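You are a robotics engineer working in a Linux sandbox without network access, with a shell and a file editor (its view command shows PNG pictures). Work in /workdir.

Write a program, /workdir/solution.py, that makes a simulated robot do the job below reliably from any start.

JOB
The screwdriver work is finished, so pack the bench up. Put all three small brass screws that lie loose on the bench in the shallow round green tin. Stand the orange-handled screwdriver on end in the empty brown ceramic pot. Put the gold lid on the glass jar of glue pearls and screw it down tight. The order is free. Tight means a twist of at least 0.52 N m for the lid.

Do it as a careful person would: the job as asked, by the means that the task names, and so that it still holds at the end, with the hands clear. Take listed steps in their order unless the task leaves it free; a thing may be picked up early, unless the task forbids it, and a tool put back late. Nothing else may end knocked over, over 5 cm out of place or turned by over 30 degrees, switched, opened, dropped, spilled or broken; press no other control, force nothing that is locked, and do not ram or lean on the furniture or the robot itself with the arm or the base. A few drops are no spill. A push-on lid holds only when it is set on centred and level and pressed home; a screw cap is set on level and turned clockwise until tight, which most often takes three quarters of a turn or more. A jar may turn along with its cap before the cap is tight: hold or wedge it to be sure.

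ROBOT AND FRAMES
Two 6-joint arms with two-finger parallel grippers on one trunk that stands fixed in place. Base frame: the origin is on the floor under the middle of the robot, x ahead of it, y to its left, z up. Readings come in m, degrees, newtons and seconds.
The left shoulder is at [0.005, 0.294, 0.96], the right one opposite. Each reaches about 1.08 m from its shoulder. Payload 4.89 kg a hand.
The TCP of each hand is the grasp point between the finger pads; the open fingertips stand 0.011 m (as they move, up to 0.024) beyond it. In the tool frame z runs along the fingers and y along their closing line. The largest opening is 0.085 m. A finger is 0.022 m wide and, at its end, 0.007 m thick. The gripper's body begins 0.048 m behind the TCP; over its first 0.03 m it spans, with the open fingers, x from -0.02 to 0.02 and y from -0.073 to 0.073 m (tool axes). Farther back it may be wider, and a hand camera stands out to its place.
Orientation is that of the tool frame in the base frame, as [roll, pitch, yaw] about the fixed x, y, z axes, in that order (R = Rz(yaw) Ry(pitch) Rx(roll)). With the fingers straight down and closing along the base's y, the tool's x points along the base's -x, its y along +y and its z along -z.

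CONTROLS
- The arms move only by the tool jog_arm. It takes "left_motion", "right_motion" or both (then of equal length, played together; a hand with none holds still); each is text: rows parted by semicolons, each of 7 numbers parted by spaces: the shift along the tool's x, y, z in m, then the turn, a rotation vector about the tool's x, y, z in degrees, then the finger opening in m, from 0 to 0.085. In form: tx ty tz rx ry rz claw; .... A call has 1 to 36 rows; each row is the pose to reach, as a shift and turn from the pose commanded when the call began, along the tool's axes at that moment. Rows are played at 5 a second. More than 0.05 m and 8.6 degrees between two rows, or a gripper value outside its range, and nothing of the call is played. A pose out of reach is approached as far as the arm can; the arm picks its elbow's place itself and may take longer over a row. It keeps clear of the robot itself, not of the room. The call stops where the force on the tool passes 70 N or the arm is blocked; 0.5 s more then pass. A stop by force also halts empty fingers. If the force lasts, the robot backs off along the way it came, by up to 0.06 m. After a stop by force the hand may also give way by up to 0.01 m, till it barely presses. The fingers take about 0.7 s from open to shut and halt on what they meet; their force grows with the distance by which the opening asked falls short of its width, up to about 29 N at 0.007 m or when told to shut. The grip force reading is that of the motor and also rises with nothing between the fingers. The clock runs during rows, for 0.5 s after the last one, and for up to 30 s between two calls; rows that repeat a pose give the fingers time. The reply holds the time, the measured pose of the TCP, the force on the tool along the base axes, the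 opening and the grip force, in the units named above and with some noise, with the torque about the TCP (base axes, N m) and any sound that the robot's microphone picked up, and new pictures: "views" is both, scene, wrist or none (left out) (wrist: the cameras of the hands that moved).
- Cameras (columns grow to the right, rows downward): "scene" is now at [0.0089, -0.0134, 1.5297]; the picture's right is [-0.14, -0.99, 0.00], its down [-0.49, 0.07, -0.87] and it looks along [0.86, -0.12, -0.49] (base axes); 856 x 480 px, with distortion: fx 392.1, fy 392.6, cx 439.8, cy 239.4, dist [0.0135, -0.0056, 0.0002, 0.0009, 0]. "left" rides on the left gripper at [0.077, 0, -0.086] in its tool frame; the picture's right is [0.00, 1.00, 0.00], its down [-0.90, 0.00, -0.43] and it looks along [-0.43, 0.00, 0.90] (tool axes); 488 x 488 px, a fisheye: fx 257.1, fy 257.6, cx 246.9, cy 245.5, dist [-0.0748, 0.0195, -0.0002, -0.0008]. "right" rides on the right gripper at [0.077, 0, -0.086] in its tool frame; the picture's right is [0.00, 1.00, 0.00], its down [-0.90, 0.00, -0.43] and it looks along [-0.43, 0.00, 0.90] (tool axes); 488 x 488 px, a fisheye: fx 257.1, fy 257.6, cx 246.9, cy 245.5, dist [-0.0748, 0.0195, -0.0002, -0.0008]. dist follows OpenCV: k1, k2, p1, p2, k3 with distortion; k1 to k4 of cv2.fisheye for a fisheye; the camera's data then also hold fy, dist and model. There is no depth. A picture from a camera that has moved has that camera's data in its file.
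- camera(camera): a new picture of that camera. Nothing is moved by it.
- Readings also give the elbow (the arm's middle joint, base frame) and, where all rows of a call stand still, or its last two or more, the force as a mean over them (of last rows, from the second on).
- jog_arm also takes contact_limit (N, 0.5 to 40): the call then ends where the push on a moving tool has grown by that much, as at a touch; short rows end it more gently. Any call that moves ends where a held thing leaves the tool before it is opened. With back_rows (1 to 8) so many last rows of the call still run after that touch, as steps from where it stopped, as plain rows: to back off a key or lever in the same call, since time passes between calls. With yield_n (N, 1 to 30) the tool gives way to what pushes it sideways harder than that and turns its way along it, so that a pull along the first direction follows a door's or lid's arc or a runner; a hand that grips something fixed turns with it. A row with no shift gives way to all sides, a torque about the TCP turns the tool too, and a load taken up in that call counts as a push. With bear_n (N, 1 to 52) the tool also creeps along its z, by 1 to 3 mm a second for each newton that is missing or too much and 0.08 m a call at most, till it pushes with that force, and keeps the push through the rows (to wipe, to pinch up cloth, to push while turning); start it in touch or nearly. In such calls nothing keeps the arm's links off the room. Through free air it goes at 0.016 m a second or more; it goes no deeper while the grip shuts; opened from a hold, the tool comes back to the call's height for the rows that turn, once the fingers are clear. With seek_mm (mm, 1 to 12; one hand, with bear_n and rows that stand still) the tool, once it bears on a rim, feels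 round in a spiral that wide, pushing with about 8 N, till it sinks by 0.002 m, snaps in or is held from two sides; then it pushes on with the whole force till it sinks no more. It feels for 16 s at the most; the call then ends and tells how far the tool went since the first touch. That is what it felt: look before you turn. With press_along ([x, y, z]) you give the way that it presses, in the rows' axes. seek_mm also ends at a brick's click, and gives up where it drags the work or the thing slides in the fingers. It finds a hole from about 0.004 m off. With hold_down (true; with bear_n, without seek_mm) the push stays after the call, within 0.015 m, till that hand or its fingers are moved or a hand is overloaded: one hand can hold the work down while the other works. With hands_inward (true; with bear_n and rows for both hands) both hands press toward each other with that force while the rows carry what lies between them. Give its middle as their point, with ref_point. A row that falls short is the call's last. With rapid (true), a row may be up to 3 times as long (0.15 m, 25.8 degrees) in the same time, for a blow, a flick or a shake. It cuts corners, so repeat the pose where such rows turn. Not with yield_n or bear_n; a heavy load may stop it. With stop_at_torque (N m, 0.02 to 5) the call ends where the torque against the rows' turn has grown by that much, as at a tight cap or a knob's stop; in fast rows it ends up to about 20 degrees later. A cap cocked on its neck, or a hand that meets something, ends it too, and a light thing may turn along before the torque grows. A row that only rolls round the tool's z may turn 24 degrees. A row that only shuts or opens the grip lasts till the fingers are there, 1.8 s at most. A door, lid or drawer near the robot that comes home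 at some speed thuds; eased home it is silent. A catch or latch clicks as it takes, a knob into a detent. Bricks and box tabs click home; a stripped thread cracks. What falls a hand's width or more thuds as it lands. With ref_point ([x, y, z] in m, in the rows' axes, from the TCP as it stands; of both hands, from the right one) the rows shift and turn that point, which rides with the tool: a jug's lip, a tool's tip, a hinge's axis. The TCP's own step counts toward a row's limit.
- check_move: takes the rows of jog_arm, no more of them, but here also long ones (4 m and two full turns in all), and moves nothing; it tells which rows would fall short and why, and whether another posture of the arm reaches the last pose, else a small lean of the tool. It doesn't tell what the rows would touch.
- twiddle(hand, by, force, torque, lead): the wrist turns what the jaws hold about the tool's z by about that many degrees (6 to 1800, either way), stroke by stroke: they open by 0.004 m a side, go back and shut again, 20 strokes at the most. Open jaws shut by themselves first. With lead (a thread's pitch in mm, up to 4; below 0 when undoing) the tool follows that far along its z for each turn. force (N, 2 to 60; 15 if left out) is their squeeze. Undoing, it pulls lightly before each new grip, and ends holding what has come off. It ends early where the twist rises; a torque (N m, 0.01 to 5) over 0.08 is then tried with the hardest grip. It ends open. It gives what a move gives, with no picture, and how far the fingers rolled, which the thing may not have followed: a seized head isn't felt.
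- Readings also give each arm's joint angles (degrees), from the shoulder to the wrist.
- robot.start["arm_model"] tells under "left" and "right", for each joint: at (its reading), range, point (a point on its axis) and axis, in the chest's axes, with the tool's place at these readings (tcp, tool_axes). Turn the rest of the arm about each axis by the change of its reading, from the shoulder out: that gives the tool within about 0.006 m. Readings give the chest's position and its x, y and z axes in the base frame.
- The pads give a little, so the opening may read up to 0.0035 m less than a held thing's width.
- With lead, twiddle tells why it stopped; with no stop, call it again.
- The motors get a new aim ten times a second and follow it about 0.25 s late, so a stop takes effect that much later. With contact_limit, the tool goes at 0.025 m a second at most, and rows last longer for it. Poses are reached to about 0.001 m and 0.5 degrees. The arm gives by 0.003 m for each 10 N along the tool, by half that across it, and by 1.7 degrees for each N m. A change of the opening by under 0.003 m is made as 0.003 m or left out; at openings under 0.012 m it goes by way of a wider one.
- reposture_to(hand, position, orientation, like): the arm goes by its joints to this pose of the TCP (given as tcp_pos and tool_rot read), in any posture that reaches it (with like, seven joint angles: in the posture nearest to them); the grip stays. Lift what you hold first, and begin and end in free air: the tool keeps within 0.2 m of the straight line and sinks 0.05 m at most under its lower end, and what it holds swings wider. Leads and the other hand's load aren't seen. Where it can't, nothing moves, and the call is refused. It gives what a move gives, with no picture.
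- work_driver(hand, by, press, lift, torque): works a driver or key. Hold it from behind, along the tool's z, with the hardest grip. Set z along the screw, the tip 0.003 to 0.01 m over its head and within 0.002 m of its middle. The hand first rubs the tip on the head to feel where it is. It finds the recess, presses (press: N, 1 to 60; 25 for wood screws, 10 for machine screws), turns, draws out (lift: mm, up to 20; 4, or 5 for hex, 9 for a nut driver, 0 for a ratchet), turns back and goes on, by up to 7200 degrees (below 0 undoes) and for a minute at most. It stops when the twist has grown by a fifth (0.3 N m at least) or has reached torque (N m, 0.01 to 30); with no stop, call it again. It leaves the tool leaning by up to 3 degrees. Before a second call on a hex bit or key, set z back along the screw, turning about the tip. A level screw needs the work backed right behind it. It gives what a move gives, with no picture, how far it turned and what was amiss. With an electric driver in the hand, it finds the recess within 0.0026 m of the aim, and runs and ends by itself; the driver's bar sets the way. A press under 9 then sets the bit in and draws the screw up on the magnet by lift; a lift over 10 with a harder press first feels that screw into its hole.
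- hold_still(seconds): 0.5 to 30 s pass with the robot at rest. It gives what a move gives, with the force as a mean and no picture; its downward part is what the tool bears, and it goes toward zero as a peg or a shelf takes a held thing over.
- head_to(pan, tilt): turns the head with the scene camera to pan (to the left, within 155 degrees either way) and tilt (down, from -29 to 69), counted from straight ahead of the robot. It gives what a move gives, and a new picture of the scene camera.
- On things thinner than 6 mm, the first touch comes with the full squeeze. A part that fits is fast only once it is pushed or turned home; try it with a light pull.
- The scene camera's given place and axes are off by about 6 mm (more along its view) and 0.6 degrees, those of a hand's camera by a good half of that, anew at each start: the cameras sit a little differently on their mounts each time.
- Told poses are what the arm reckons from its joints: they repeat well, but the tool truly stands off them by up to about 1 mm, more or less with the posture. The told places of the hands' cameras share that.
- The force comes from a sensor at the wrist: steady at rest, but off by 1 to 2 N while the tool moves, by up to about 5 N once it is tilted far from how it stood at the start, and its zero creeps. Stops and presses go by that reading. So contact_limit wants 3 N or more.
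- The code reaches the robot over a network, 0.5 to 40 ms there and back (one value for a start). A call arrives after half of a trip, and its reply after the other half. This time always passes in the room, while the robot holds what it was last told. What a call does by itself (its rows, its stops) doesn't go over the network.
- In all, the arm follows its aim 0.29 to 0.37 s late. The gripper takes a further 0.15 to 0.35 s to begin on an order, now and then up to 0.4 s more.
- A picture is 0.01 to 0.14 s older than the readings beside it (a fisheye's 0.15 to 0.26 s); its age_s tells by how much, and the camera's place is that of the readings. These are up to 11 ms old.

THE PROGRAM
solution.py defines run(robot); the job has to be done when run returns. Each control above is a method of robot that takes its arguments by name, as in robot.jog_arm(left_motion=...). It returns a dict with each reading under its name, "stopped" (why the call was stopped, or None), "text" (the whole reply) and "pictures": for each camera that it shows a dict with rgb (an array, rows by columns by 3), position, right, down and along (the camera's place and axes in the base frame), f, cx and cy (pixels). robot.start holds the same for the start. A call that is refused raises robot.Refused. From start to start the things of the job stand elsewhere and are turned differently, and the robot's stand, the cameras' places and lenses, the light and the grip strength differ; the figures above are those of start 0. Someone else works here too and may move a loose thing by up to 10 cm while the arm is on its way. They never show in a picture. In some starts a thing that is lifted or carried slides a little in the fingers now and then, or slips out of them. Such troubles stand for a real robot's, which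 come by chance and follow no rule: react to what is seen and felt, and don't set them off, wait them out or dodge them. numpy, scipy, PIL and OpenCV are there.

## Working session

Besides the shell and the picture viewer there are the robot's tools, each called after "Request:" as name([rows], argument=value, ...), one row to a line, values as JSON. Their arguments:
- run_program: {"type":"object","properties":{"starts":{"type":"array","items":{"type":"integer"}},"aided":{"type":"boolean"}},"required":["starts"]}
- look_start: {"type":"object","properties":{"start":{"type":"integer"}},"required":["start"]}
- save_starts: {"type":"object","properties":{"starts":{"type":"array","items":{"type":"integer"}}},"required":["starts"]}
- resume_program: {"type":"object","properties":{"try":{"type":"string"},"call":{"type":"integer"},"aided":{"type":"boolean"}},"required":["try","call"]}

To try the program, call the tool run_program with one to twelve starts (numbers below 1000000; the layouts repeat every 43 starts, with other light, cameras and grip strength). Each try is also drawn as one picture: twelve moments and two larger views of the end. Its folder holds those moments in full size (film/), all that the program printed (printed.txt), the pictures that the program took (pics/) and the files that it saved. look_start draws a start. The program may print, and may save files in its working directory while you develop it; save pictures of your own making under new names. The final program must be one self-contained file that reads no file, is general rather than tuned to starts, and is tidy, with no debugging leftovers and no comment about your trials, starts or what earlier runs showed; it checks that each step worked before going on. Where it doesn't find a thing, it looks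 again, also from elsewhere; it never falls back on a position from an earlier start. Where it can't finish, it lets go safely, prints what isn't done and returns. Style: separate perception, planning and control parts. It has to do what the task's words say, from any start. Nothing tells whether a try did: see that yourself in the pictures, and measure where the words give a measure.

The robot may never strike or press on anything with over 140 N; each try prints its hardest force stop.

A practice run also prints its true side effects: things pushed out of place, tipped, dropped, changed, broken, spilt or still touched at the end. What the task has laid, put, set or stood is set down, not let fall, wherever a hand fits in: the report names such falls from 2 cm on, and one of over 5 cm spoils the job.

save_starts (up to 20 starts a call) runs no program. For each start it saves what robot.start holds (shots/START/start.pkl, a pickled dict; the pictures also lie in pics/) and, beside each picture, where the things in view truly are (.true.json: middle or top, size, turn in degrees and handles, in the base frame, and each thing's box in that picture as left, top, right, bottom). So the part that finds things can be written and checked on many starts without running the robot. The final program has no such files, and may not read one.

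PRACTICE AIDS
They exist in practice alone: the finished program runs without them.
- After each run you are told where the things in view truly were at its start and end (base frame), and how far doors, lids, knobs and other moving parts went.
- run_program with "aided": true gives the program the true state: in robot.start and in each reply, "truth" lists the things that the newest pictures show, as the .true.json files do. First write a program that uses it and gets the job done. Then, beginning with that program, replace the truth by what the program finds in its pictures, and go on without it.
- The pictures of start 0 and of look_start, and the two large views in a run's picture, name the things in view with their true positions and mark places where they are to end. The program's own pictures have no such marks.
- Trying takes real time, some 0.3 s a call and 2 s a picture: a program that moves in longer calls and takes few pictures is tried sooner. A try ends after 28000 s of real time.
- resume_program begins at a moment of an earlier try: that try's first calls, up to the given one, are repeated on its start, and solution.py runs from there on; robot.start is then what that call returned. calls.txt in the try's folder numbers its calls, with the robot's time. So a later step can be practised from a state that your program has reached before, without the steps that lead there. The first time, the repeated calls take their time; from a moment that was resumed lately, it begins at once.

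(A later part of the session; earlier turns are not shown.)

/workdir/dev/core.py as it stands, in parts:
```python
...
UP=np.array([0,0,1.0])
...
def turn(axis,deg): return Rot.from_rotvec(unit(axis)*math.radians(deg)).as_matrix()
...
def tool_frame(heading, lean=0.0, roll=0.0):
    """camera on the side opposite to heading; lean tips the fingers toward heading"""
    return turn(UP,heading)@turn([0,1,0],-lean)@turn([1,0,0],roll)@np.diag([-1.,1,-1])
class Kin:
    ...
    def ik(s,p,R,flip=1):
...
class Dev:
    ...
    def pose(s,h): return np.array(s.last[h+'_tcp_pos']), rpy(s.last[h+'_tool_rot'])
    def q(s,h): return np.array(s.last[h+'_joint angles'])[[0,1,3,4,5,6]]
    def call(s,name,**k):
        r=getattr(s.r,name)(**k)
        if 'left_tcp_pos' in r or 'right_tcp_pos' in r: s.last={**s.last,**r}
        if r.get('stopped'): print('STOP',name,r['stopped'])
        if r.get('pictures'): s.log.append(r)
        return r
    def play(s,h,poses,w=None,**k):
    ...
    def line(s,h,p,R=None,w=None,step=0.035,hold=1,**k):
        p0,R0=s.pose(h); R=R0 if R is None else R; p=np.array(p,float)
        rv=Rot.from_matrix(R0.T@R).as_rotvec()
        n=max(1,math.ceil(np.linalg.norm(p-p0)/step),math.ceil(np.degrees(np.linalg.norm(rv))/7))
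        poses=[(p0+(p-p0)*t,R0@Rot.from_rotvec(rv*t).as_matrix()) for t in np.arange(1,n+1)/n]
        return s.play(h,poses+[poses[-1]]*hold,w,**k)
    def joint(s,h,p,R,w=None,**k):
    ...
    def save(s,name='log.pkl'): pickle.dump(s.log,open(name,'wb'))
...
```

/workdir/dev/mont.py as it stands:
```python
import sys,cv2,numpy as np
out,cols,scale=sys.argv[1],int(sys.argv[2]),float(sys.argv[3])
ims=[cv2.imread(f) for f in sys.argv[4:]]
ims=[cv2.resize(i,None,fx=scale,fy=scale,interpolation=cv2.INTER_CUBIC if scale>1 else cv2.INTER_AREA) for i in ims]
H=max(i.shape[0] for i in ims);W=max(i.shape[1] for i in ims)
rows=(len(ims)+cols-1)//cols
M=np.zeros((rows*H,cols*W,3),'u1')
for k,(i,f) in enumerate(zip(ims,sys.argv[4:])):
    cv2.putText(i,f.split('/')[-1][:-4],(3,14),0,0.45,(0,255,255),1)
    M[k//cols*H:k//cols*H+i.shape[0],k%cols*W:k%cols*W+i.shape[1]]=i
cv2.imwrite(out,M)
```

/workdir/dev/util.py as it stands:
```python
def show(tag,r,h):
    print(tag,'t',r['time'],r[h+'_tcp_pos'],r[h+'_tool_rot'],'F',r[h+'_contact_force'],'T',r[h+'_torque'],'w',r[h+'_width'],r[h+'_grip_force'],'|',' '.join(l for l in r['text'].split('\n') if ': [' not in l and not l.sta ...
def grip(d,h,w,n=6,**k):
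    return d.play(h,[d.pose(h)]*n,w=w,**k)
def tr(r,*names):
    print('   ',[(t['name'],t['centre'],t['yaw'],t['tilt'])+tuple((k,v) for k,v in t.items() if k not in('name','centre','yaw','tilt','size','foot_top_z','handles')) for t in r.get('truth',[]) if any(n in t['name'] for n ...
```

Request:
resume_program(try="runs/006_start0", call=22, aided=true)

```text
start 0: the program ran to its end; ended at 77 s after 12 calls; force stops 0; side effects: glue jar is still touched; glue jar/cap is still touched; picture: runs/007_start0/film.png
truly, at the start (base frame, m): spare capstan middle [0.835, -0.237, 0.94], turned 62.0 degrees; green tin middle [0.701, -0.42, 0.945], turned 171.0 degrees; spare capstan middle [0.661, -0.144, 0.94], turned 124.0 degrees; spare capstan middle [0.71, 0.0, 0.94], turned 156.0 degrees; cross screwdriver middle [0.612, 0.047, 0.95], turned -102.0 degrees; brush jar middle [0.76, 0.089, 0.977], turned 14.0 degrees; jar of glue pearls middle [0.784, 0.188, 0.989], turned -172.0 degrees; green tape strip middle [0.628, -0.897, 0.99], turned -90.0 degrees
truly, at the end (base frame, m): spare capstan middle [0.661, -0.144, 0.94], turned 124.0 degrees; spare capstan middle [0.71, 0.0, 0.94], turned 156.0 degrees; cross screwdriver middle [0.61, 0.049, 0.95], turned -114.0 degrees; brush jar middle [0.76, 0.089, 0.977], turned 14.0 degrees; jar of glue pearls middle [0.68, 0.2, 0.989], turned -175.0 degrees; lid middle [0.68, 0.2, 1.039], turned 14.0 degrees; loose bare key middle [0.855, 0.077, 0.973], turned -90.0 degrees; loose bare key middle [0.888, 0.077, 0.973], turned -90.0 degrees; key cradle middle [0.888, 0.065, 0.951], turned -90.0 degrees; loose bare key middle [0.921, 0.077, 0.973], turned -90.0 degrees; glue pot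 switch middle [0.964, 0.183, 0.982], turned to -14.0 degrees (shut -14.0, open 14.0); mixing cup middle [0.92, 0.36, 0.978], turned -90.0 degrees; kitchen scale tare button middle [0.884, 0.475, 0.954], slid to -0.0 (shut 0.0, open 0.002); electric glue pot middle [1.057, 0.2, 0.997], turned -90.0 degrees; glue pot liner middle [1.075, 0.2, 1.056], turned -90.0 degrees; kitchen scale middle [0.97, 0.53, 0.944], turned -90.0 degrees
truly, parts that move: glue pot switch turns from -14 (shut) to 14 (open) degrees: -14 at the start, -14 to -14 on the way, -14 at the end; kitchen scale tare button slides from 0 (shut) to 2 (open) mm: -0 at the start, -0 to -0 on the way, -0 at the end
dict_keys(['stopped', 'text', 'time', 'left_tcp_pos', 'left_tool_rot', 'left_contact_force', 'left_torque', 'left_width', 'left_grip_force', 'left_joint angles', 'left_elbow', 'right_tcp_pos', 'right_tool_rot', 'right_contact_force', 'right_torque', 'right_width', 'right_grip_force', 'right_joint angles', 'right_elbow', "left joints allow a turn about the tool's z of", 'chest position', 'chest axes', 'head pan, tilt', 'stopped in row 12 (left hand)', 'truth', 'pictures', 'arm_model'])
turn t 53.9 [0.6801, 0.1996, 1.0553] [180.0, 0.1, 135.1] F [0.4, 0.6, 4.9] T [-0.07, 0.06, 0.06] w 0.0567 28.7 | 
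     t 53.9 [0.6763, 0.1968, 0.9858] [179.7, -79.9, 45.0] F [-5.2, 2.4, 2.1] T [-0.24, 0.1, -0.83] w 0.0668 28.0 | 
    [('jar of glue pearls', [0.68, 0.2, 0.989], -173.0, 0), ('lid', [0.68, 0.2, 1.041], -175.0, 0)]
grip t 62.1 [0.6802, 0.1999, 1.0531] [180.0, 0.1, -135.4] F [0.3, -0.2, -0.1] T [0.03, 0.03, -0.01] w 0.0577 28.5 | 
turn t 65.6 [0.6803, 0.2001, 1.0521] [179.8, 0.1, 134.5] F [0.7, -0.5, 3.9] T [-0.44, 0.34, 0.04] w 0.0577 28.4 | 
     t 65.6 [0.6764, 0.1972, 0.9858] [179.8, -80.0, 45.0] F [-6.1, 2.0, 1.9] T [0.01, -0.04, -0.78] w 0.0668 28.4 | 
    [('jar of glue pearls', [0.68, 0.2, 0.989], -173.0, 0), ('lid', [0.68, 0.2, 1.04], 95.0, 0)]
grip t 74.1 [0.6804, 0.1998, 1.0501] [179.7, 0.1, -135.3] F [0.2, 0.4, -0.3] T [-0.07, 0.02, -0.01] w 0.0567 28.1 | 
STOP jog_arm stopped in row 13 (left hand): the torque grew by the amount asked; the commanded pose is now the measured one
turn t 77.1 [0.6804, 0.1997, 1.0491] [179.8, -0.1, 143.0] F [-0.7, 1.7, 0.5] T [-0.08, 0.07, -0.77] w 0.0567 28.6 | stopped in row 13 (left hand): the torque grew by the amount asked; the commanded pose is now the measured one
     t 77.1 [0.6763, 0.197, 0.9859] [-179.3, -80.0, 44.5] F [-5.1, 1.5, 2.0] T [-0.1, 0.04, 0.05] w 0.0665 27.2 | stopped in row 13 (left hand): the torque grew by the amount asked; the commanded pose is now the measured one
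    [('jar of glue pearls', [0.68, 0.2, 0.989], -175.0, 0), ('lid', [0.68, 0.2, 1.039], 14.0, 0)]
```

```bash
cd /workdir; cat runs/007_start0/calls.txt | tail -5; cat > dev/e4.py <<'E'
def run(robot):
    d=Dev(robot); B=0.935
    d.w={'left':0.0,'right':0.0}
    def st(tag):
        r=d.call('hold_still',seconds=0.5)
        print(tag,r['left_tool_rot'],r['left_tcp_pos'],'Tz',r['left_torque'][2],r['right_torque'][2],r['right_tool_rot'],r['left_grip_force'],[l for l in r['text'].split('\n') if 'sound' in l or 'heard' in l])
    def rel():
        grip(d,'left',0.07,4); st('open'); tr(d.call('camera',camera='right'),'lid','jar of')
    st('start'); rel()
    p,R=d.pose('left')
    d.line('left',p,tool_frame(45)); grip(d,'left',0.0); st('grip')
    for i in range(9):
        p,R=d.pose('left')
        r=d.play('left',[(p,R@turn(UP,-1.0))]*2,w=0.0); st('undo')
    rel()
    d.line('left',p,tool_frame(45)); grip(d,'left',0.0); st('grip')
    for i in range(22):
        p,R=d.pose('left')
        r=d.play('left',[(p,R@turn(UP,1.5))]*2,w=0.0); st('do')
        if 'crack' in r['text']: print(r['text'])
    rel()
    print(r['text'])
E
cat dev/core.py dev/util.py dev/e4.py > solution.py
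```

```text
30 68.2 s jog_arm
31 71.7 s jog_arm
32 74.1 s jog_arm
33 77.1 s jog_arm
34 77.2 s camera
```

Request:
resume_program(try="runs/007_start0", call=33, aided=true)

```text
start 0: the program ran to its end; ended at 165 s after 78 calls; force stops 0; side effects: glue jar is still touched; picture: runs/008_start0/film.png
truly, at the start (base frame, m): spare capstan middle [0.835, -0.237, 0.94], turned 62.0 degrees; green tin middle [0.701, -0.42, 0.945], turned 171.0 degrees; spare capstan middle [0.661, -0.144, 0.94], turned 124.0 degrees; spare capstan middle [0.71, 0.0, 0.94], turned 156.0 degrees; cross screwdriver middle [0.612, 0.047, 0.95], turned -102.0 degrees; brush jar middle [0.76, 0.089, 0.977], turned 14.0 degrees; jar of glue pearls middle [0.784, 0.188, 0.989], turned -172.0 degrees; green tape strip middle [0.628, -0.897, 0.99], turned -90.0 degrees
truly, at the end (base frame, m): spare capstan middle [0.661, -0.144, 0.94], turned 124.0 degrees; spare capstan middle [0.71, 0.0, 0.94], turned 156.0 degrees; cross screwdriver middle [0.61, 0.049, 0.95], turned -114.0 degrees; brush jar middle [0.76, 0.089, 0.977], turned 14.0 degrees; jar of glue pearls middle [0.68, 0.199, 0.989], turned 178.0 degrees; lid middle [0.68, 0.199, 1.039], turned -5.0 degrees; loose bare key middle [0.855, 0.077, 0.973], turned -90.0 degrees; loose bare key middle [0.888, 0.077, 0.973], turned -90.0 degrees; key cradle middle [0.888, 0.065, 0.951], turned -90.0 degrees; loose bare key middle [0.921, 0.077, 0.973], turned -90.0 degrees; glue pot switch middle [0.964, 0.183, 0.982], turned to -14.0 degrees (shut -14.0, open 14.0); mixing cup middle [0.92, 0.36, 0.978], turned -90.0 degrees; kitchen scale tare button middle [0.884, 0.475, 0.954], slid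 to -0.0 (shut 0.0, open 0.002); electric glue pot middle [1.057, 0.2, 0.997], turned -90.0 degrees; glue pot liner middle [1.075, 0.2, 1.056], turned -90.0 degrees; kitchen scale middle [0.97, 0.53, 0.944], turned -90.0 degrees
truly, parts that move: glue pot switch turns from -14 (shut) to 14 (open) degrees: -14 at the start, -14 to -14 on the way, -14 at the end; kitchen scale tare button slides from 0 (shut) to 2 (open) mm: -0 at the start, -0 to -0 on the way, -0 at the end
9.9, -80.0, 42.4] 28.1 []
do [179.9, -0.1, -144.6] [0.6802, 0.1996, 1.0491] Tz 0.59 -1.38 [-179.7, -80.0, 42.3] 28.4 []
do [179.9, -0.1, -146.2] [0.6806, 0.1996, 1.0491] Tz 0.56 -1.33 [-180.0, -80.1, 42.6] 28.8 []
do [179.9, -0.1, -147.5] [0.6805, 0.1996, 1.0491] Tz 0.65 -1.39 [-179.8, -80.1, 42.3] 28.9 []
do [179.9, -0.2, -149.1] [0.6804, 0.1997, 1.0491] Tz 0.69 -1.48 [-179.8, -80.1, 42.2] 28.4 []
do [179.9, -0.2, -150.5] [0.6803, 0.1997, 1.0491] Tz 0.74 -1.46 [-179.8, -80.0, 42.2] 28.6 []
do [179.9, -0.2, -151.8] [0.6802, 0.1996, 1.0491] Tz 0.8 -1.57 [-179.9, -80.0, 42.1] 28.0 []
do [180.0, -0.2, -153.4] [0.6802, 0.1996, 1.0491] Tz 0.85 -1.65 [180.0, -80.0, 42.1] 28.4 []
do [179.9, -0.3, -154.8] [0.6808, 0.1992, 1.049] Tz 0.9 -1.67 [-179.4, -79.9, 41.4] 28.6 []
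do [179.9, -0.3, -156.2] [0.6807, 0.1993, 1.049] Tz 0.95 -1.71 [-179.6, -80.0, 41.5] 29.0 []
do [179.9, -0.3, -157.6] [0.6805, 0.1993, 1.049] Tz 0.89 -1.69 [-179.7, -80.0, 41.8] 28.7 []
do [179.9, -0.3, -159.0] [0.6804, 0.1993, 1.0489] Tz 0.96 -1.73 [-179.8, -80.0, 41.7] 27.9 []
do [179.9, -0.4, -160.3] [0.6807, 0.1992, 1.049] Tz 0.96 -1.72 [-179.2, -79.9, 41.1] 28.4 []
do [180.0, -0.3, -162.3] [0.6803, 0.1993, 1.0489] Tz 0.96 -1.71 [179.9, -80.0, 42.0] 29.3 []
do [-180.0, -0.4, -163.3] [0.6807, 0.1992, 1.049] Tz 1.13 -1.89 [-179.5, -79.9, 41.1] 28.8 []
do [-179.9, -0.4, -164.8] [0.6807, 0.1995, 1.0489] Tz 1.22 -2.0 [179.8, -80.0, 41.6] 28.9 []
do [-179.9, -0.3, -166.1] [0.6808, 0.1994, 1.0488] Tz 1.24 -1.97 [179.6, -80.0, 41.9] 29.2 []
open [-179.9, -0.3, -168.1] [0.6808, 0.1994, 1.0489] Tz -0.01 -0.73 [-179.9, -80.0, 43.5] 0.1 []
    [('jar of glue pearls', [0.68, 0.199, 0.989], 178.0, 0), ('lid', [0.68, 0.199, 1.039], -5.0, 0)]
time: 161.3
left_tcp_pos: [0.6808, 0.1994, 1.0488]
left_tool_rot: [-179.9, -0.3, -166.1]
left_contact_force: [0.8, -0.8, -0.3]
left_torque: [-0.02, 0.06, 1.24]
left_width: 0.057
left_grip_force: 29.0
left_joint angles: [7.7, 21.9, 0.0, 77.3, 98.9, 89.8, 21.6]
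left_elbow: [0.216, 0.392, 1.3538]
right_tcp_pos: [0.6767, 0.197, 0.9857]
right_tool_rot: [179.6, -80.0, 41.9]
right_contact_force: [-4.5, 4.3, 2.0]
right_torque: [-0.18, -0.04, -1.96]
right_width: 0.0651
right_grip_force: 24.4
right_joint angles: [34.2, 40.8, 0.0, 72.5, 13.3, -82.9, -1.3]
right_elbow: [0.286, -0.2581, 1.282]
left joints allow a turn about the tool's z of: [190.0, -150.0]
chest position: [0.0, -0.0, 0.9601]
chest axes: [[1.0, 0.0, 0.0], [0.0, 1.0, 0.0], [0.0, 0.0, 1.0]]
head pan, tilt: [-8.1, 29.4]
```

```bash
cd /workdir; head -24 runs/008_start0/printed.txt
```

```text
start [179.7, -0.1, 144.6] [0.6804, 0.2001, 1.049] Tz -0.69 -0.1 [-179.5, -80.1, 44.3] 28.6 []
open [179.7, -0.1, 145.6] [0.6804, 0.2001, 1.049] Tz -0.01 -0.8 [179.7, -80.0, 43.8] 0.1 []
    [('jar of glue pearls', [0.681, 0.2, 0.989], -177.0, 0), ('lid', [0.681, 0.2, 1.039], 14.0, 0)]
grip [-179.9, 0.1, -134.8] [0.6803, 0.1998, 1.0492] Tz -0.01 -0.72 [180.0, -80.0, 43.6] 28.9 []
undo [-179.9, 0.1, -134.3] [0.6803, 0.1998, 1.0491] Tz -0.21 -0.52 [179.9, -80.0, 44.1] 28.0 []
undo [-179.9, 0.1, -133.7] [0.6803, 0.1998, 1.0491] Tz -0.56 -0.21 [180.0, -80.0, 44.5] 28.7 []
undo [-179.9, 0.1, -133.2] [0.6802, 0.1998, 1.0491] Tz -0.68 -0.08 [180.0, -80.0, 44.7] 27.9 []
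undo [-179.9, 0.1, -132.0] [0.6802, 0.1998, 1.0492] Tz -0.63 -0.12 [180.0, -80.1, 44.6] 28.2 []
undo [-179.9, 0.1, -131.0] [0.6802, 0.1998, 1.0492] Tz -0.59 -0.17 [180.0, -80.0, 44.6] 28.0 []
undo [-179.9, 0.1, -129.9] [0.6802, 0.1998, 1.0492] Tz -0.53 -0.19 [-180.0, -80.0, 44.5] 28.0 []
undo [-179.9, 0.1, -128.7] [0.6802, 0.1998, 1.0492] Tz -0.48 -0.27 [-180.0, -80.0, 44.4] 27.9 []
undo [-179.9, 0.1, -127.5] [0.6802, 0.1998, 1.0492] Tz -0.42 -0.29 [-180.0, -80.0, 44.3] 28.8 []
undo [-179.9, 0.1, -126.6] [0.6802, 0.1998, 1.0492] Tz -0.39 -0.33 [180.0, -80.0, 44.2] 28.5 []
open [-179.9, 0.1, -125.6] [0.6802, 0.1998, 1.0492] Tz -0.01 -0.84 [179.8, -80.0, 43.7] 0.1 []
    [('jar of glue pearls', [0.681, 0.2, 0.989], -177.0, 0), ('lid', [0.681, 0.2, 1.039], 21.0, 0)]
grip [179.8, 0.0, -135.1] [0.6803, 0.1997, 1.0491] Tz -0.01 -0.83 [180.0, -80.0, 43.5] 28.7 []
do [179.9, 0.0, -135.9] [0.6803, 0.1997, 1.0491] Tz 0.38 -1.18 [-179.9, -80.0, 42.9] 28.8 []
do [179.9, 0.0, -137.4] [0.6803, 0.1997, 1.0491] Tz 0.42 -1.14 [-180.0, -80.0, 42.8] 28.3 []
do [179.9, 0.0, -139.0] [0.6803, 0.1997, 1.0491] Tz 0.49 -1.23 [-179.9, -80.0, 42.7] 28.6 []
do [179.9, 0.0, -140.4] [0.6803, 0.1997, 1.0491] Tz 0.54 -1.31 [-179.9, -80.0, 42.6] 28.9 []
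do [179.9, 0.0, -141.6] [0.6803, 0.1997, 1.0491] Tz 0.57 -1.36 [180.0, -80.0, 42.5] 28.9 []
do [179.9, 0.0, -143.1] [0.6803, 0.1996, 1.0491] Tz 0.61 -1.37 [-179.9, -80.0, 42.4] 28.1 []
do [179.9, -0.1, -144.6] [0.6802, 0.1996, 1.0491] Tz 0.59 -1.38 [-179.7, -80.0, 42.3] 28.4 []
do [179.9, -0.1, -146.2] [0.6806, 0.1996, 1.0491] Tz 0.56 -1.33 [-180.0, -80.1, 42.6] 28.8 []
```

```bash
cd /workdir; cat > dev/e5.py <<'E'
def run(robot):
    d=Dev(robot); B=0.935
    d.joint('left',[0.42,0.55,1.25],tool_frame(0))
    h='right'
    # screw
    for c,yaw in (([0.661,-0.144],124),([0.71,0.0],156)):
        R=tool_frame(yaw-180)
        d.joint(h,[*c,B+0.14],R,w=0.028)
        d.line(h,[*c,B+0.04],R)
        r=d.line(h,[*c,B+0.015],R,step=0.002,contact_limit=4); show('touch',r,h)
        d.line(h,d.pose(h)[0]+0.002*UP,R)
        r=grip(d,h,0.0,views='wrist'); show('grip',r,h); tr(r,'capstan')
        r=d.line(h,[*c,B+0.07],R,views='wrist'); show('lift',r,h); tr(r,'capstan')
        r=d.line(h,[0.701,-0.42,B+0.07],R,views='wrist'); show('carry',r,h); tr(r,'capstan')
        r=d.line(h,[0.701,-0.42+(0.012 if yaw==124 else -0.012),B+0.05],R)
        r=d.line(h,d.pose(h)[0]-0.035*UP,R,step=0.002,contact_limit=4); show('down',r,h)
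        d.line(h,d.pose(h)[0]+0.001*UP,R)
        r=grip(d,h,0.022,views='wrist'); show('open',r,h); tr(r,'capstan')
        r=d.line(h,[0.701,-0.42,B+0.14],R,views='wrist'); tr(r,'capstan')
    a=math.radians(-102); u=np.array([math.cos(a),math.sin(a),0]); g=np.array([0.612,0.047,B+0.014])-0.006*u
    R=tool_frame(78,25)
    p=g-0.011*R[:,2]
    d.joint(h,p+0.12*UP,R,w=0.05,views='wrist')
    d.line(h,p+0.02*UP,R)
    show('down',d.line(h,p,R,step=0.002,contact_limit=4),h)
    r=grip(d,h,0.0,views='both'); show('grip',r,h); tr(r,'screwdr')
    r=d.line(h,p+0.2*UP,R,views='wrist'); show('lift',r,h); tr(r,'screwdr')
    R2=tool_frame(25+180,-65)
    print(d.q(h),d.kin[h].ik(np.array([0.76,0.089,B+0.22]),R2))
    r=d.joint(h,np.array([0.76,0.089,B+0.22])-0.011*R2[:,2],R2,views='both'); show('up',r,h); tr(r,'screwdr')
    r=d.line(h,np.array([0.76,0.089,B+0.125])-0.011*R2[:,2],R2,step=0.005,contact_limit=4,views='both'); show('in',r,h); tr(r,'screwdr')
    r=d.line(h,np.array([0.76,0.089,B+0.09])-0.011*R2[:,2],R2,step=0.002,contact_limit=4,views='both'); show('in',r,h); tr(r,'screwdr')
    r=grip(d,h,0.04,views='wrist'); show('open',r,h); tr(r,'screwdr')
    r=grip(d,h,0.085,views='wrist'); show('open',r,h); tr(r,'screwdr')
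    r=d.line(h,d.pose(h)[0]-0.1*R2[:,2],R2,step=0.01,views='both');  tr(r,'screwdr')
    d.save()
E
cat dev/core.py dev/util.py dev/e5.py > solution.py
```

```text
(no output)
```

Request:
run_program(starts=[0], aided=true)

```text
start 0: the program ran to its end; ended at 91 s after 36 calls; force stops 0; side effects: none; picture: runs/009_start0/film.png
truly, at the start (base frame, m): spare capstan middle [0.835, -0.237, 0.94], turned 62.0 degrees; green tin middle [0.701, -0.42, 0.945], turned 171.0 degrees; spare capstan middle [0.661, -0.144, 0.94], turned 124.0 degrees; spare capstan middle [0.71, 0.0, 0.94], turned 156.0 degrees; cross screwdriver middle [0.612, 0.047, 0.95], turned -102.0 degrees; brush jar middle [0.76, 0.089, 0.977], turned 14.0 degrees; jar of glue pearls middle [0.784, 0.188, 0.989], turned -172.0 degrees; green tape strip middle [0.628, -0.897, 0.99], turned -90.0 degrees
truly, at the end (base frame, m): spare capstan middle [0.835, -0.237, 0.94], turned 62.0 degrees; green tin middle [0.701, -0.42, 0.945], turned 171.0 degrees; cross screwdriver middle [0.751, 0.093, 1.04], turned -149.0 degrees; brush jar middle [0.76, 0.089, 0.977], turned 14.0 degrees; jar of glue pearls middle [0.784, 0.188, 0.989], turned -172.0 degrees; loose bare key middle [0.855, 0.077, 0.973], turned -90.0 degrees; loose bare key middle [0.888, 0.077, 0.973], turned -90.0 degrees; key cradle middle [0.888, 0.065, 0.951], turned -90.0 degrees; loose bare key middle [0.921, 0.077, 0.973], turned -90.0 degrees; lid middle [0.72, 0.3, 0.942], turned -90.0 degrees; glue pot switch middle [0.964, 0.183, 0.982], turned to -14.0 degrees (shut -14.0, open 14.0); key lead middle [0.995, -0.121, 0.944], turned -90.0 degrees; mixing cup middle [0.92, 0.36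, 0.978], turned -90.0 degrees; key lead middle [0.982, -0.162, 0.944], turned -90.0 degrees; tin of key leads middle [1.0, -0.145, 0.945], turned -90.0 degrees; electric glue pot middle [1.057, 0.2, 0.997], turned -90.0 degrees
truly, parts that move: glue pot switch turns from -14 (shut) to 14 (open) degrees: -14 at the start, -14 to -14 on the way, -14 at the end; jacket thermometer needle turns from 0 (shut) to 270 (open) degrees: 0 at the start, 0 to 0 on the way, 0 at the end
now lies on the row's line, as far along as the tool got
open t 54.3 [0.7005, -0.4322, 0.9633] [180.0, 0.1, 156.4] F [-0.5, 0.0, 0.9] T [-0.01, -0.07, 0.0] w 0.022 0.1 | 
    [('spare capstan', [0.835, -0.237, 0.94], 62.0, 0), ('spare capstan', [0.707, -0.398, 0.942], 130.0, 98), ('spare capstan', [0.712, -0.072, 0.94], 159.0, 9)]
    [('spare capstan', [0.835, -0.237, 0.94], 62.0, 0), ('spare capstan', [0.707, -0.398, 0.942], 130.0, 98), ('spare capstan', [0.712, -0.072, 0.94], 159.0, 9)]
down t 64.6 [0.612, 0.0481, 0.9589] [180.0, 25.1, -101.8] F [-1.8, 0.0, 2.0] T [-0.12, -0.18, -0.09] w 0.05 0.1 | 
grip t 67.2 [0.6121, 0.0477, 0.9608] [180.0, 25.1, -101.8] F [-2.5, 0.1, 6.0] T [-0.24, -0.16, -0.11] w 0.0273 29.1 | 
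    [('cross screwdriver', [0.612, 0.047, 0.95], -102.0, 1)]
lift t 69.3 [0.6125, 0.0487, 1.1571] [180.0, 25.0, -102.3] F [-1.9, 0.2, 0.6] T [-0.14, -0.2, -0.1] w 0.0273 29.3 | 
    [('cross screwdriver', [0.613, 0.048, 1.147], -102.0, 1)]
[ 22.8  19.7  71.7 106.5  69.8 -52.1] [  27.84684046   33.20522361   79.14854895  177.32666136   92.57992391
 -178.7960594 ]
up t 74.3 [0.7504, 0.0863, 1.1583] [-172.5, -63.5, 17.0] F [-4.1, 1.9, -0.3] T [-0.11, -0.21, -0.44] w 0.0269 28.7 | right hand out of reach, approached as far as the arm can: row 21 (row 21: joint 6 at its end (1 is at the shoulder); short by 0.002 m and 4.0 degrees)
    [('cross screwdriver', [0.76, 0.09, 1.159], -47.0, 89)]
in t 77.7 [0.7497, 0.0869, 1.0994] [-173.4, -64.3, 17.3] F [-3.4, 2.1, 0.1] T [-0.15, -0.11, -0.42] w 0.0269 28.5 | right hand out of reach, approached as far as the arm can: row 13 (row 13: joint 6 at its end (1 is at the shoulder); short by 0.005 m and 2.0 degrees)
    [('cross screwdriver', [0.76, 0.091, 1.1], -57.0, 90)]
in t 83.4 [0.7496, 0.0872, 1.0515] [-173.4, -64.3, 17.3] F [-3.9, 2.1, 0.3] T [-0.16, -0.13, -0.44] w 0.0259 29.1 | right hand out of reach, approached as far as the arm can: row 25 (row 25: joint 6 at its end (1 is at the shoulder); short by 0.003 m and 2.0 degrees)
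    [('cross screwdriver', [0.759, 0.09, 1.052], -58.0, 90)]
open t 85.8 [0.7496, 0.0872, 1.0515] [-173.4, -64.3, 17.3] F [-3.9, 2.2, 0.8] T [-0.14, -0.2, -0.46] w 0.0399 0.0 | 
    [('cross screwdriver', [0.751, 0.093, 1.04], -149.0, 93)]
open t 88.3 [0.7496, 0.0872, 1.0516] [-173.4, -64.3, 17.3] F [-4.0, 2.1, 1.3] T [-0.16, -0.13, -0.45] w 0.0851 0.1 | 
    [('cross screwdriver', [0.751, 0.093, 1.04], -149.0, 93)]
    [('cross screwdriver', [0.751, 0.093, 1.04], -149.0, 93)]
```

```bash
cd /workdir; grep -v STOP runs/009_start0/printed.txt | head -24 | cut -c1-260; ls runs/009_start0/pics/*right.png | wc -l; python3 dev/mont.py dev/v.png 5 0.7 $(ls runs/009_start0/pics/*right.png | sort | tail -n +2)
```

```text
touch t 12.9 [0.6611, -0.1439, 0.9583] [179.8, -0.2, 123.9] F [-0.1, -0.2, 1.4] T [-0.03, -0.02, -0.02] w 0.028 0.4 | stopped in row 12 (right hand): the force on the tool changed by as much as was asked; the commanded pose now lies on the row's line, as far a
grip t 16.6 [0.6608, -0.1445, 0.9598] [-179.8, 0.2, 124.4] F [-0.2, 0.1, 0.1] T [-0.03, -0.04, -0.02] w 0.0063 28.0 | 
    [('spare capstan', [0.835, -0.237, 0.94], 62.0, 0), ('spare capstan', [0.66, -0.144, 0.94], 125.0, 1), ('spare capstan', [0.71, 0.0, 0.94], 156.0, 0)]
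lift t 17.9 [0.6609, -0.1432, 1.0054] [-179.8, 0.2, 123.9] F [0.1, 0.5, -0.6] T [-0.11, 0.02, -0.02] w 0.0063 28.6 | 
    [('spare capstan', [0.835, -0.237, 0.94], 62.0, 0), ('spare capstan', [0.661, -0.143, 0.986], 125.0, 1), ('spare capstan', [0.71, 0.0, 0.94], 156.0, 0)]
carry t 20.4 [0.701, -0.4207, 1.0035] [179.9, -0.1, 124.0] F [-0.4, 0.7, 0.8] T [-0.11, -0.04, -0.04] w 0.0063 28.1 | 
    [('spare capstan', [0.835, -0.237, 0.94], 62.0, 0), ('spare capstan', [0.7, -0.42, 0.984], 125.0, 1), ('spare capstan', [0.71, 0.0, 0.94], 156.0, 0)]
down t 25.0 [0.7011, -0.4078, 0.9638] [179.8, -0.1, 123.9] F [-0.6, 0.7, 1.6] T [-0.09, -0.09, 0.0] w 0.0063 28.2 | stopped in row 14 (right hand): the force on the tool changed by as much as was asked; the commanded pose now lies on the row's line, as far alo
open t 28.5 [0.7007, -0.4074, 0.9648] [-179.8, 0.3, 124.0] F [-0.5, 0.4, 0.4] T [-0.04, -0.06, 0.0] w 0.022 0.0 | 
    [('spare capstan', [0.835, -0.237, 0.94], 62.0, 0), ('spare capstan', [0.701, -0.407, 0.944], 125.0, 9), ('spare capstan', [0.71, 0.0, 0.94], 156.0, 0)]
    [('spare capstan', [0.835, -0.237, 0.94], 62.0, 0), ('spare capstan', [0.701, -0.407, 0.944], 125.0, 9), ('spare capstan', [0.71, 0.0, 0.94], 156.0, 0)]
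touch t 38.0 [0.7102, -0.0005, 0.9581] [-179.8, 0.1, 155.9] F [-0.4, -0.1, 1.8] T [-0.02, -0.03, 0.0] w 0.028 0.0 | stopped in row 12 (right hand): the force on the tool changed by as much as was asked; the commanded pose now lies on the row's line, as far alo
grip t 41.4 [0.7101, -0.0005, 0.9603] [179.7, 0.0, 155.9] F [-0.2, -0.1, 0.2] T [0.0, -0.02, 0.0] w 0.0063 28.3 | 
    [('spare capstan', [0.835, -0.237, 0.94], 62.0, 0), ('spare capstan', [0.701, -0.407, 0.944], 125.0, 9), ('spare capstan', [0.71, 0.0, 0.94], 157.0, 3)]
lift t 42.8 [0.7101, 0.0, 1.0048] [-179.8, 0.1, 155.9] F [-0.3, 0.7, -0.4] T [-0.12, -0.02, -0.01] w 0.0063 28.2 | 
    [('spare capstan', [0.835, -0.237, 0.94], 62.0, 0), ('spare capstan', [0.701, -0.407, 0.944], 125.0, 9), ('spare capstan', [0.709, 0.0, 0.985], 157.0, 3)]
carry t 44.6 [0.7066, -0.1716, 1.0047] [-179.9, 0.1, 155.9] F [-0.3, 0.3, 0.2] T [-0.05, 0.02, -0.02] w 0.0 22.7 | stopped in row 6 (right hand): the held thing left the tool; the commanded pose is now the measured one
    [('spare capstan', [0.835, -0.237, 0.94], 62.0, 0), ('spare capstan', [0.701, -0.407, 0.944], 125.0, 9), ('spare capstan', [0.712, -0.072, 0.94], 159.0, 9)]
down t 50.6 [0.7006, -0.432, 0.9624] [-180.0, 0.1, 155.9] F [-0.1, 0.2, 1.7] T [-0.05, 0.05, 0.02] w 0.0 19.1 | stopped in row 15 (right hand): the force on the tool changed by as much as was asked; the commanded pose now lies on the row's line, as far along a
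open t 54.3 [0.7005, -0.4322, 0.9633] [180.0, 0.1, 156.4] F [-0.5, 0.0, 0.9] T [-0.01, -0.07, 0.0] w 0.022 0.1 | 
    [('spare capstan', [0.835, -0.237, 0.94], 62.0, 0), ('spare capstan', [0.707, -0.398, 0.942], 130.0, 98), ('spare capstan', [0.712, -0.072, 0.94], 159.0, 9)]
    [('spare capstan', [0.835, -0.237, 0.94], 62.0, 0), ('spare capstan', [0.707, -0.398, 0.942], 130.0, 98), ('spare capstan', [0.712, -0.072, 0.94], 159.0, 9)]
down t 64.6 [0.612, 0.0481, 0.9589] [180.0, 25.1, -101.8] F [-1.8, 0.0, 2.0] T [-0.12, -0.18, -0.09] w 0.05 0.1 | 
grip t 67.2 [0.6121, 0.0477, 0.9608] [180.0, 25.1, -101.8] F [-2.5, 0.1, 6.0] T [-0.24, -0.16, -0.11] w 0.0273 29.1 | 
20
```

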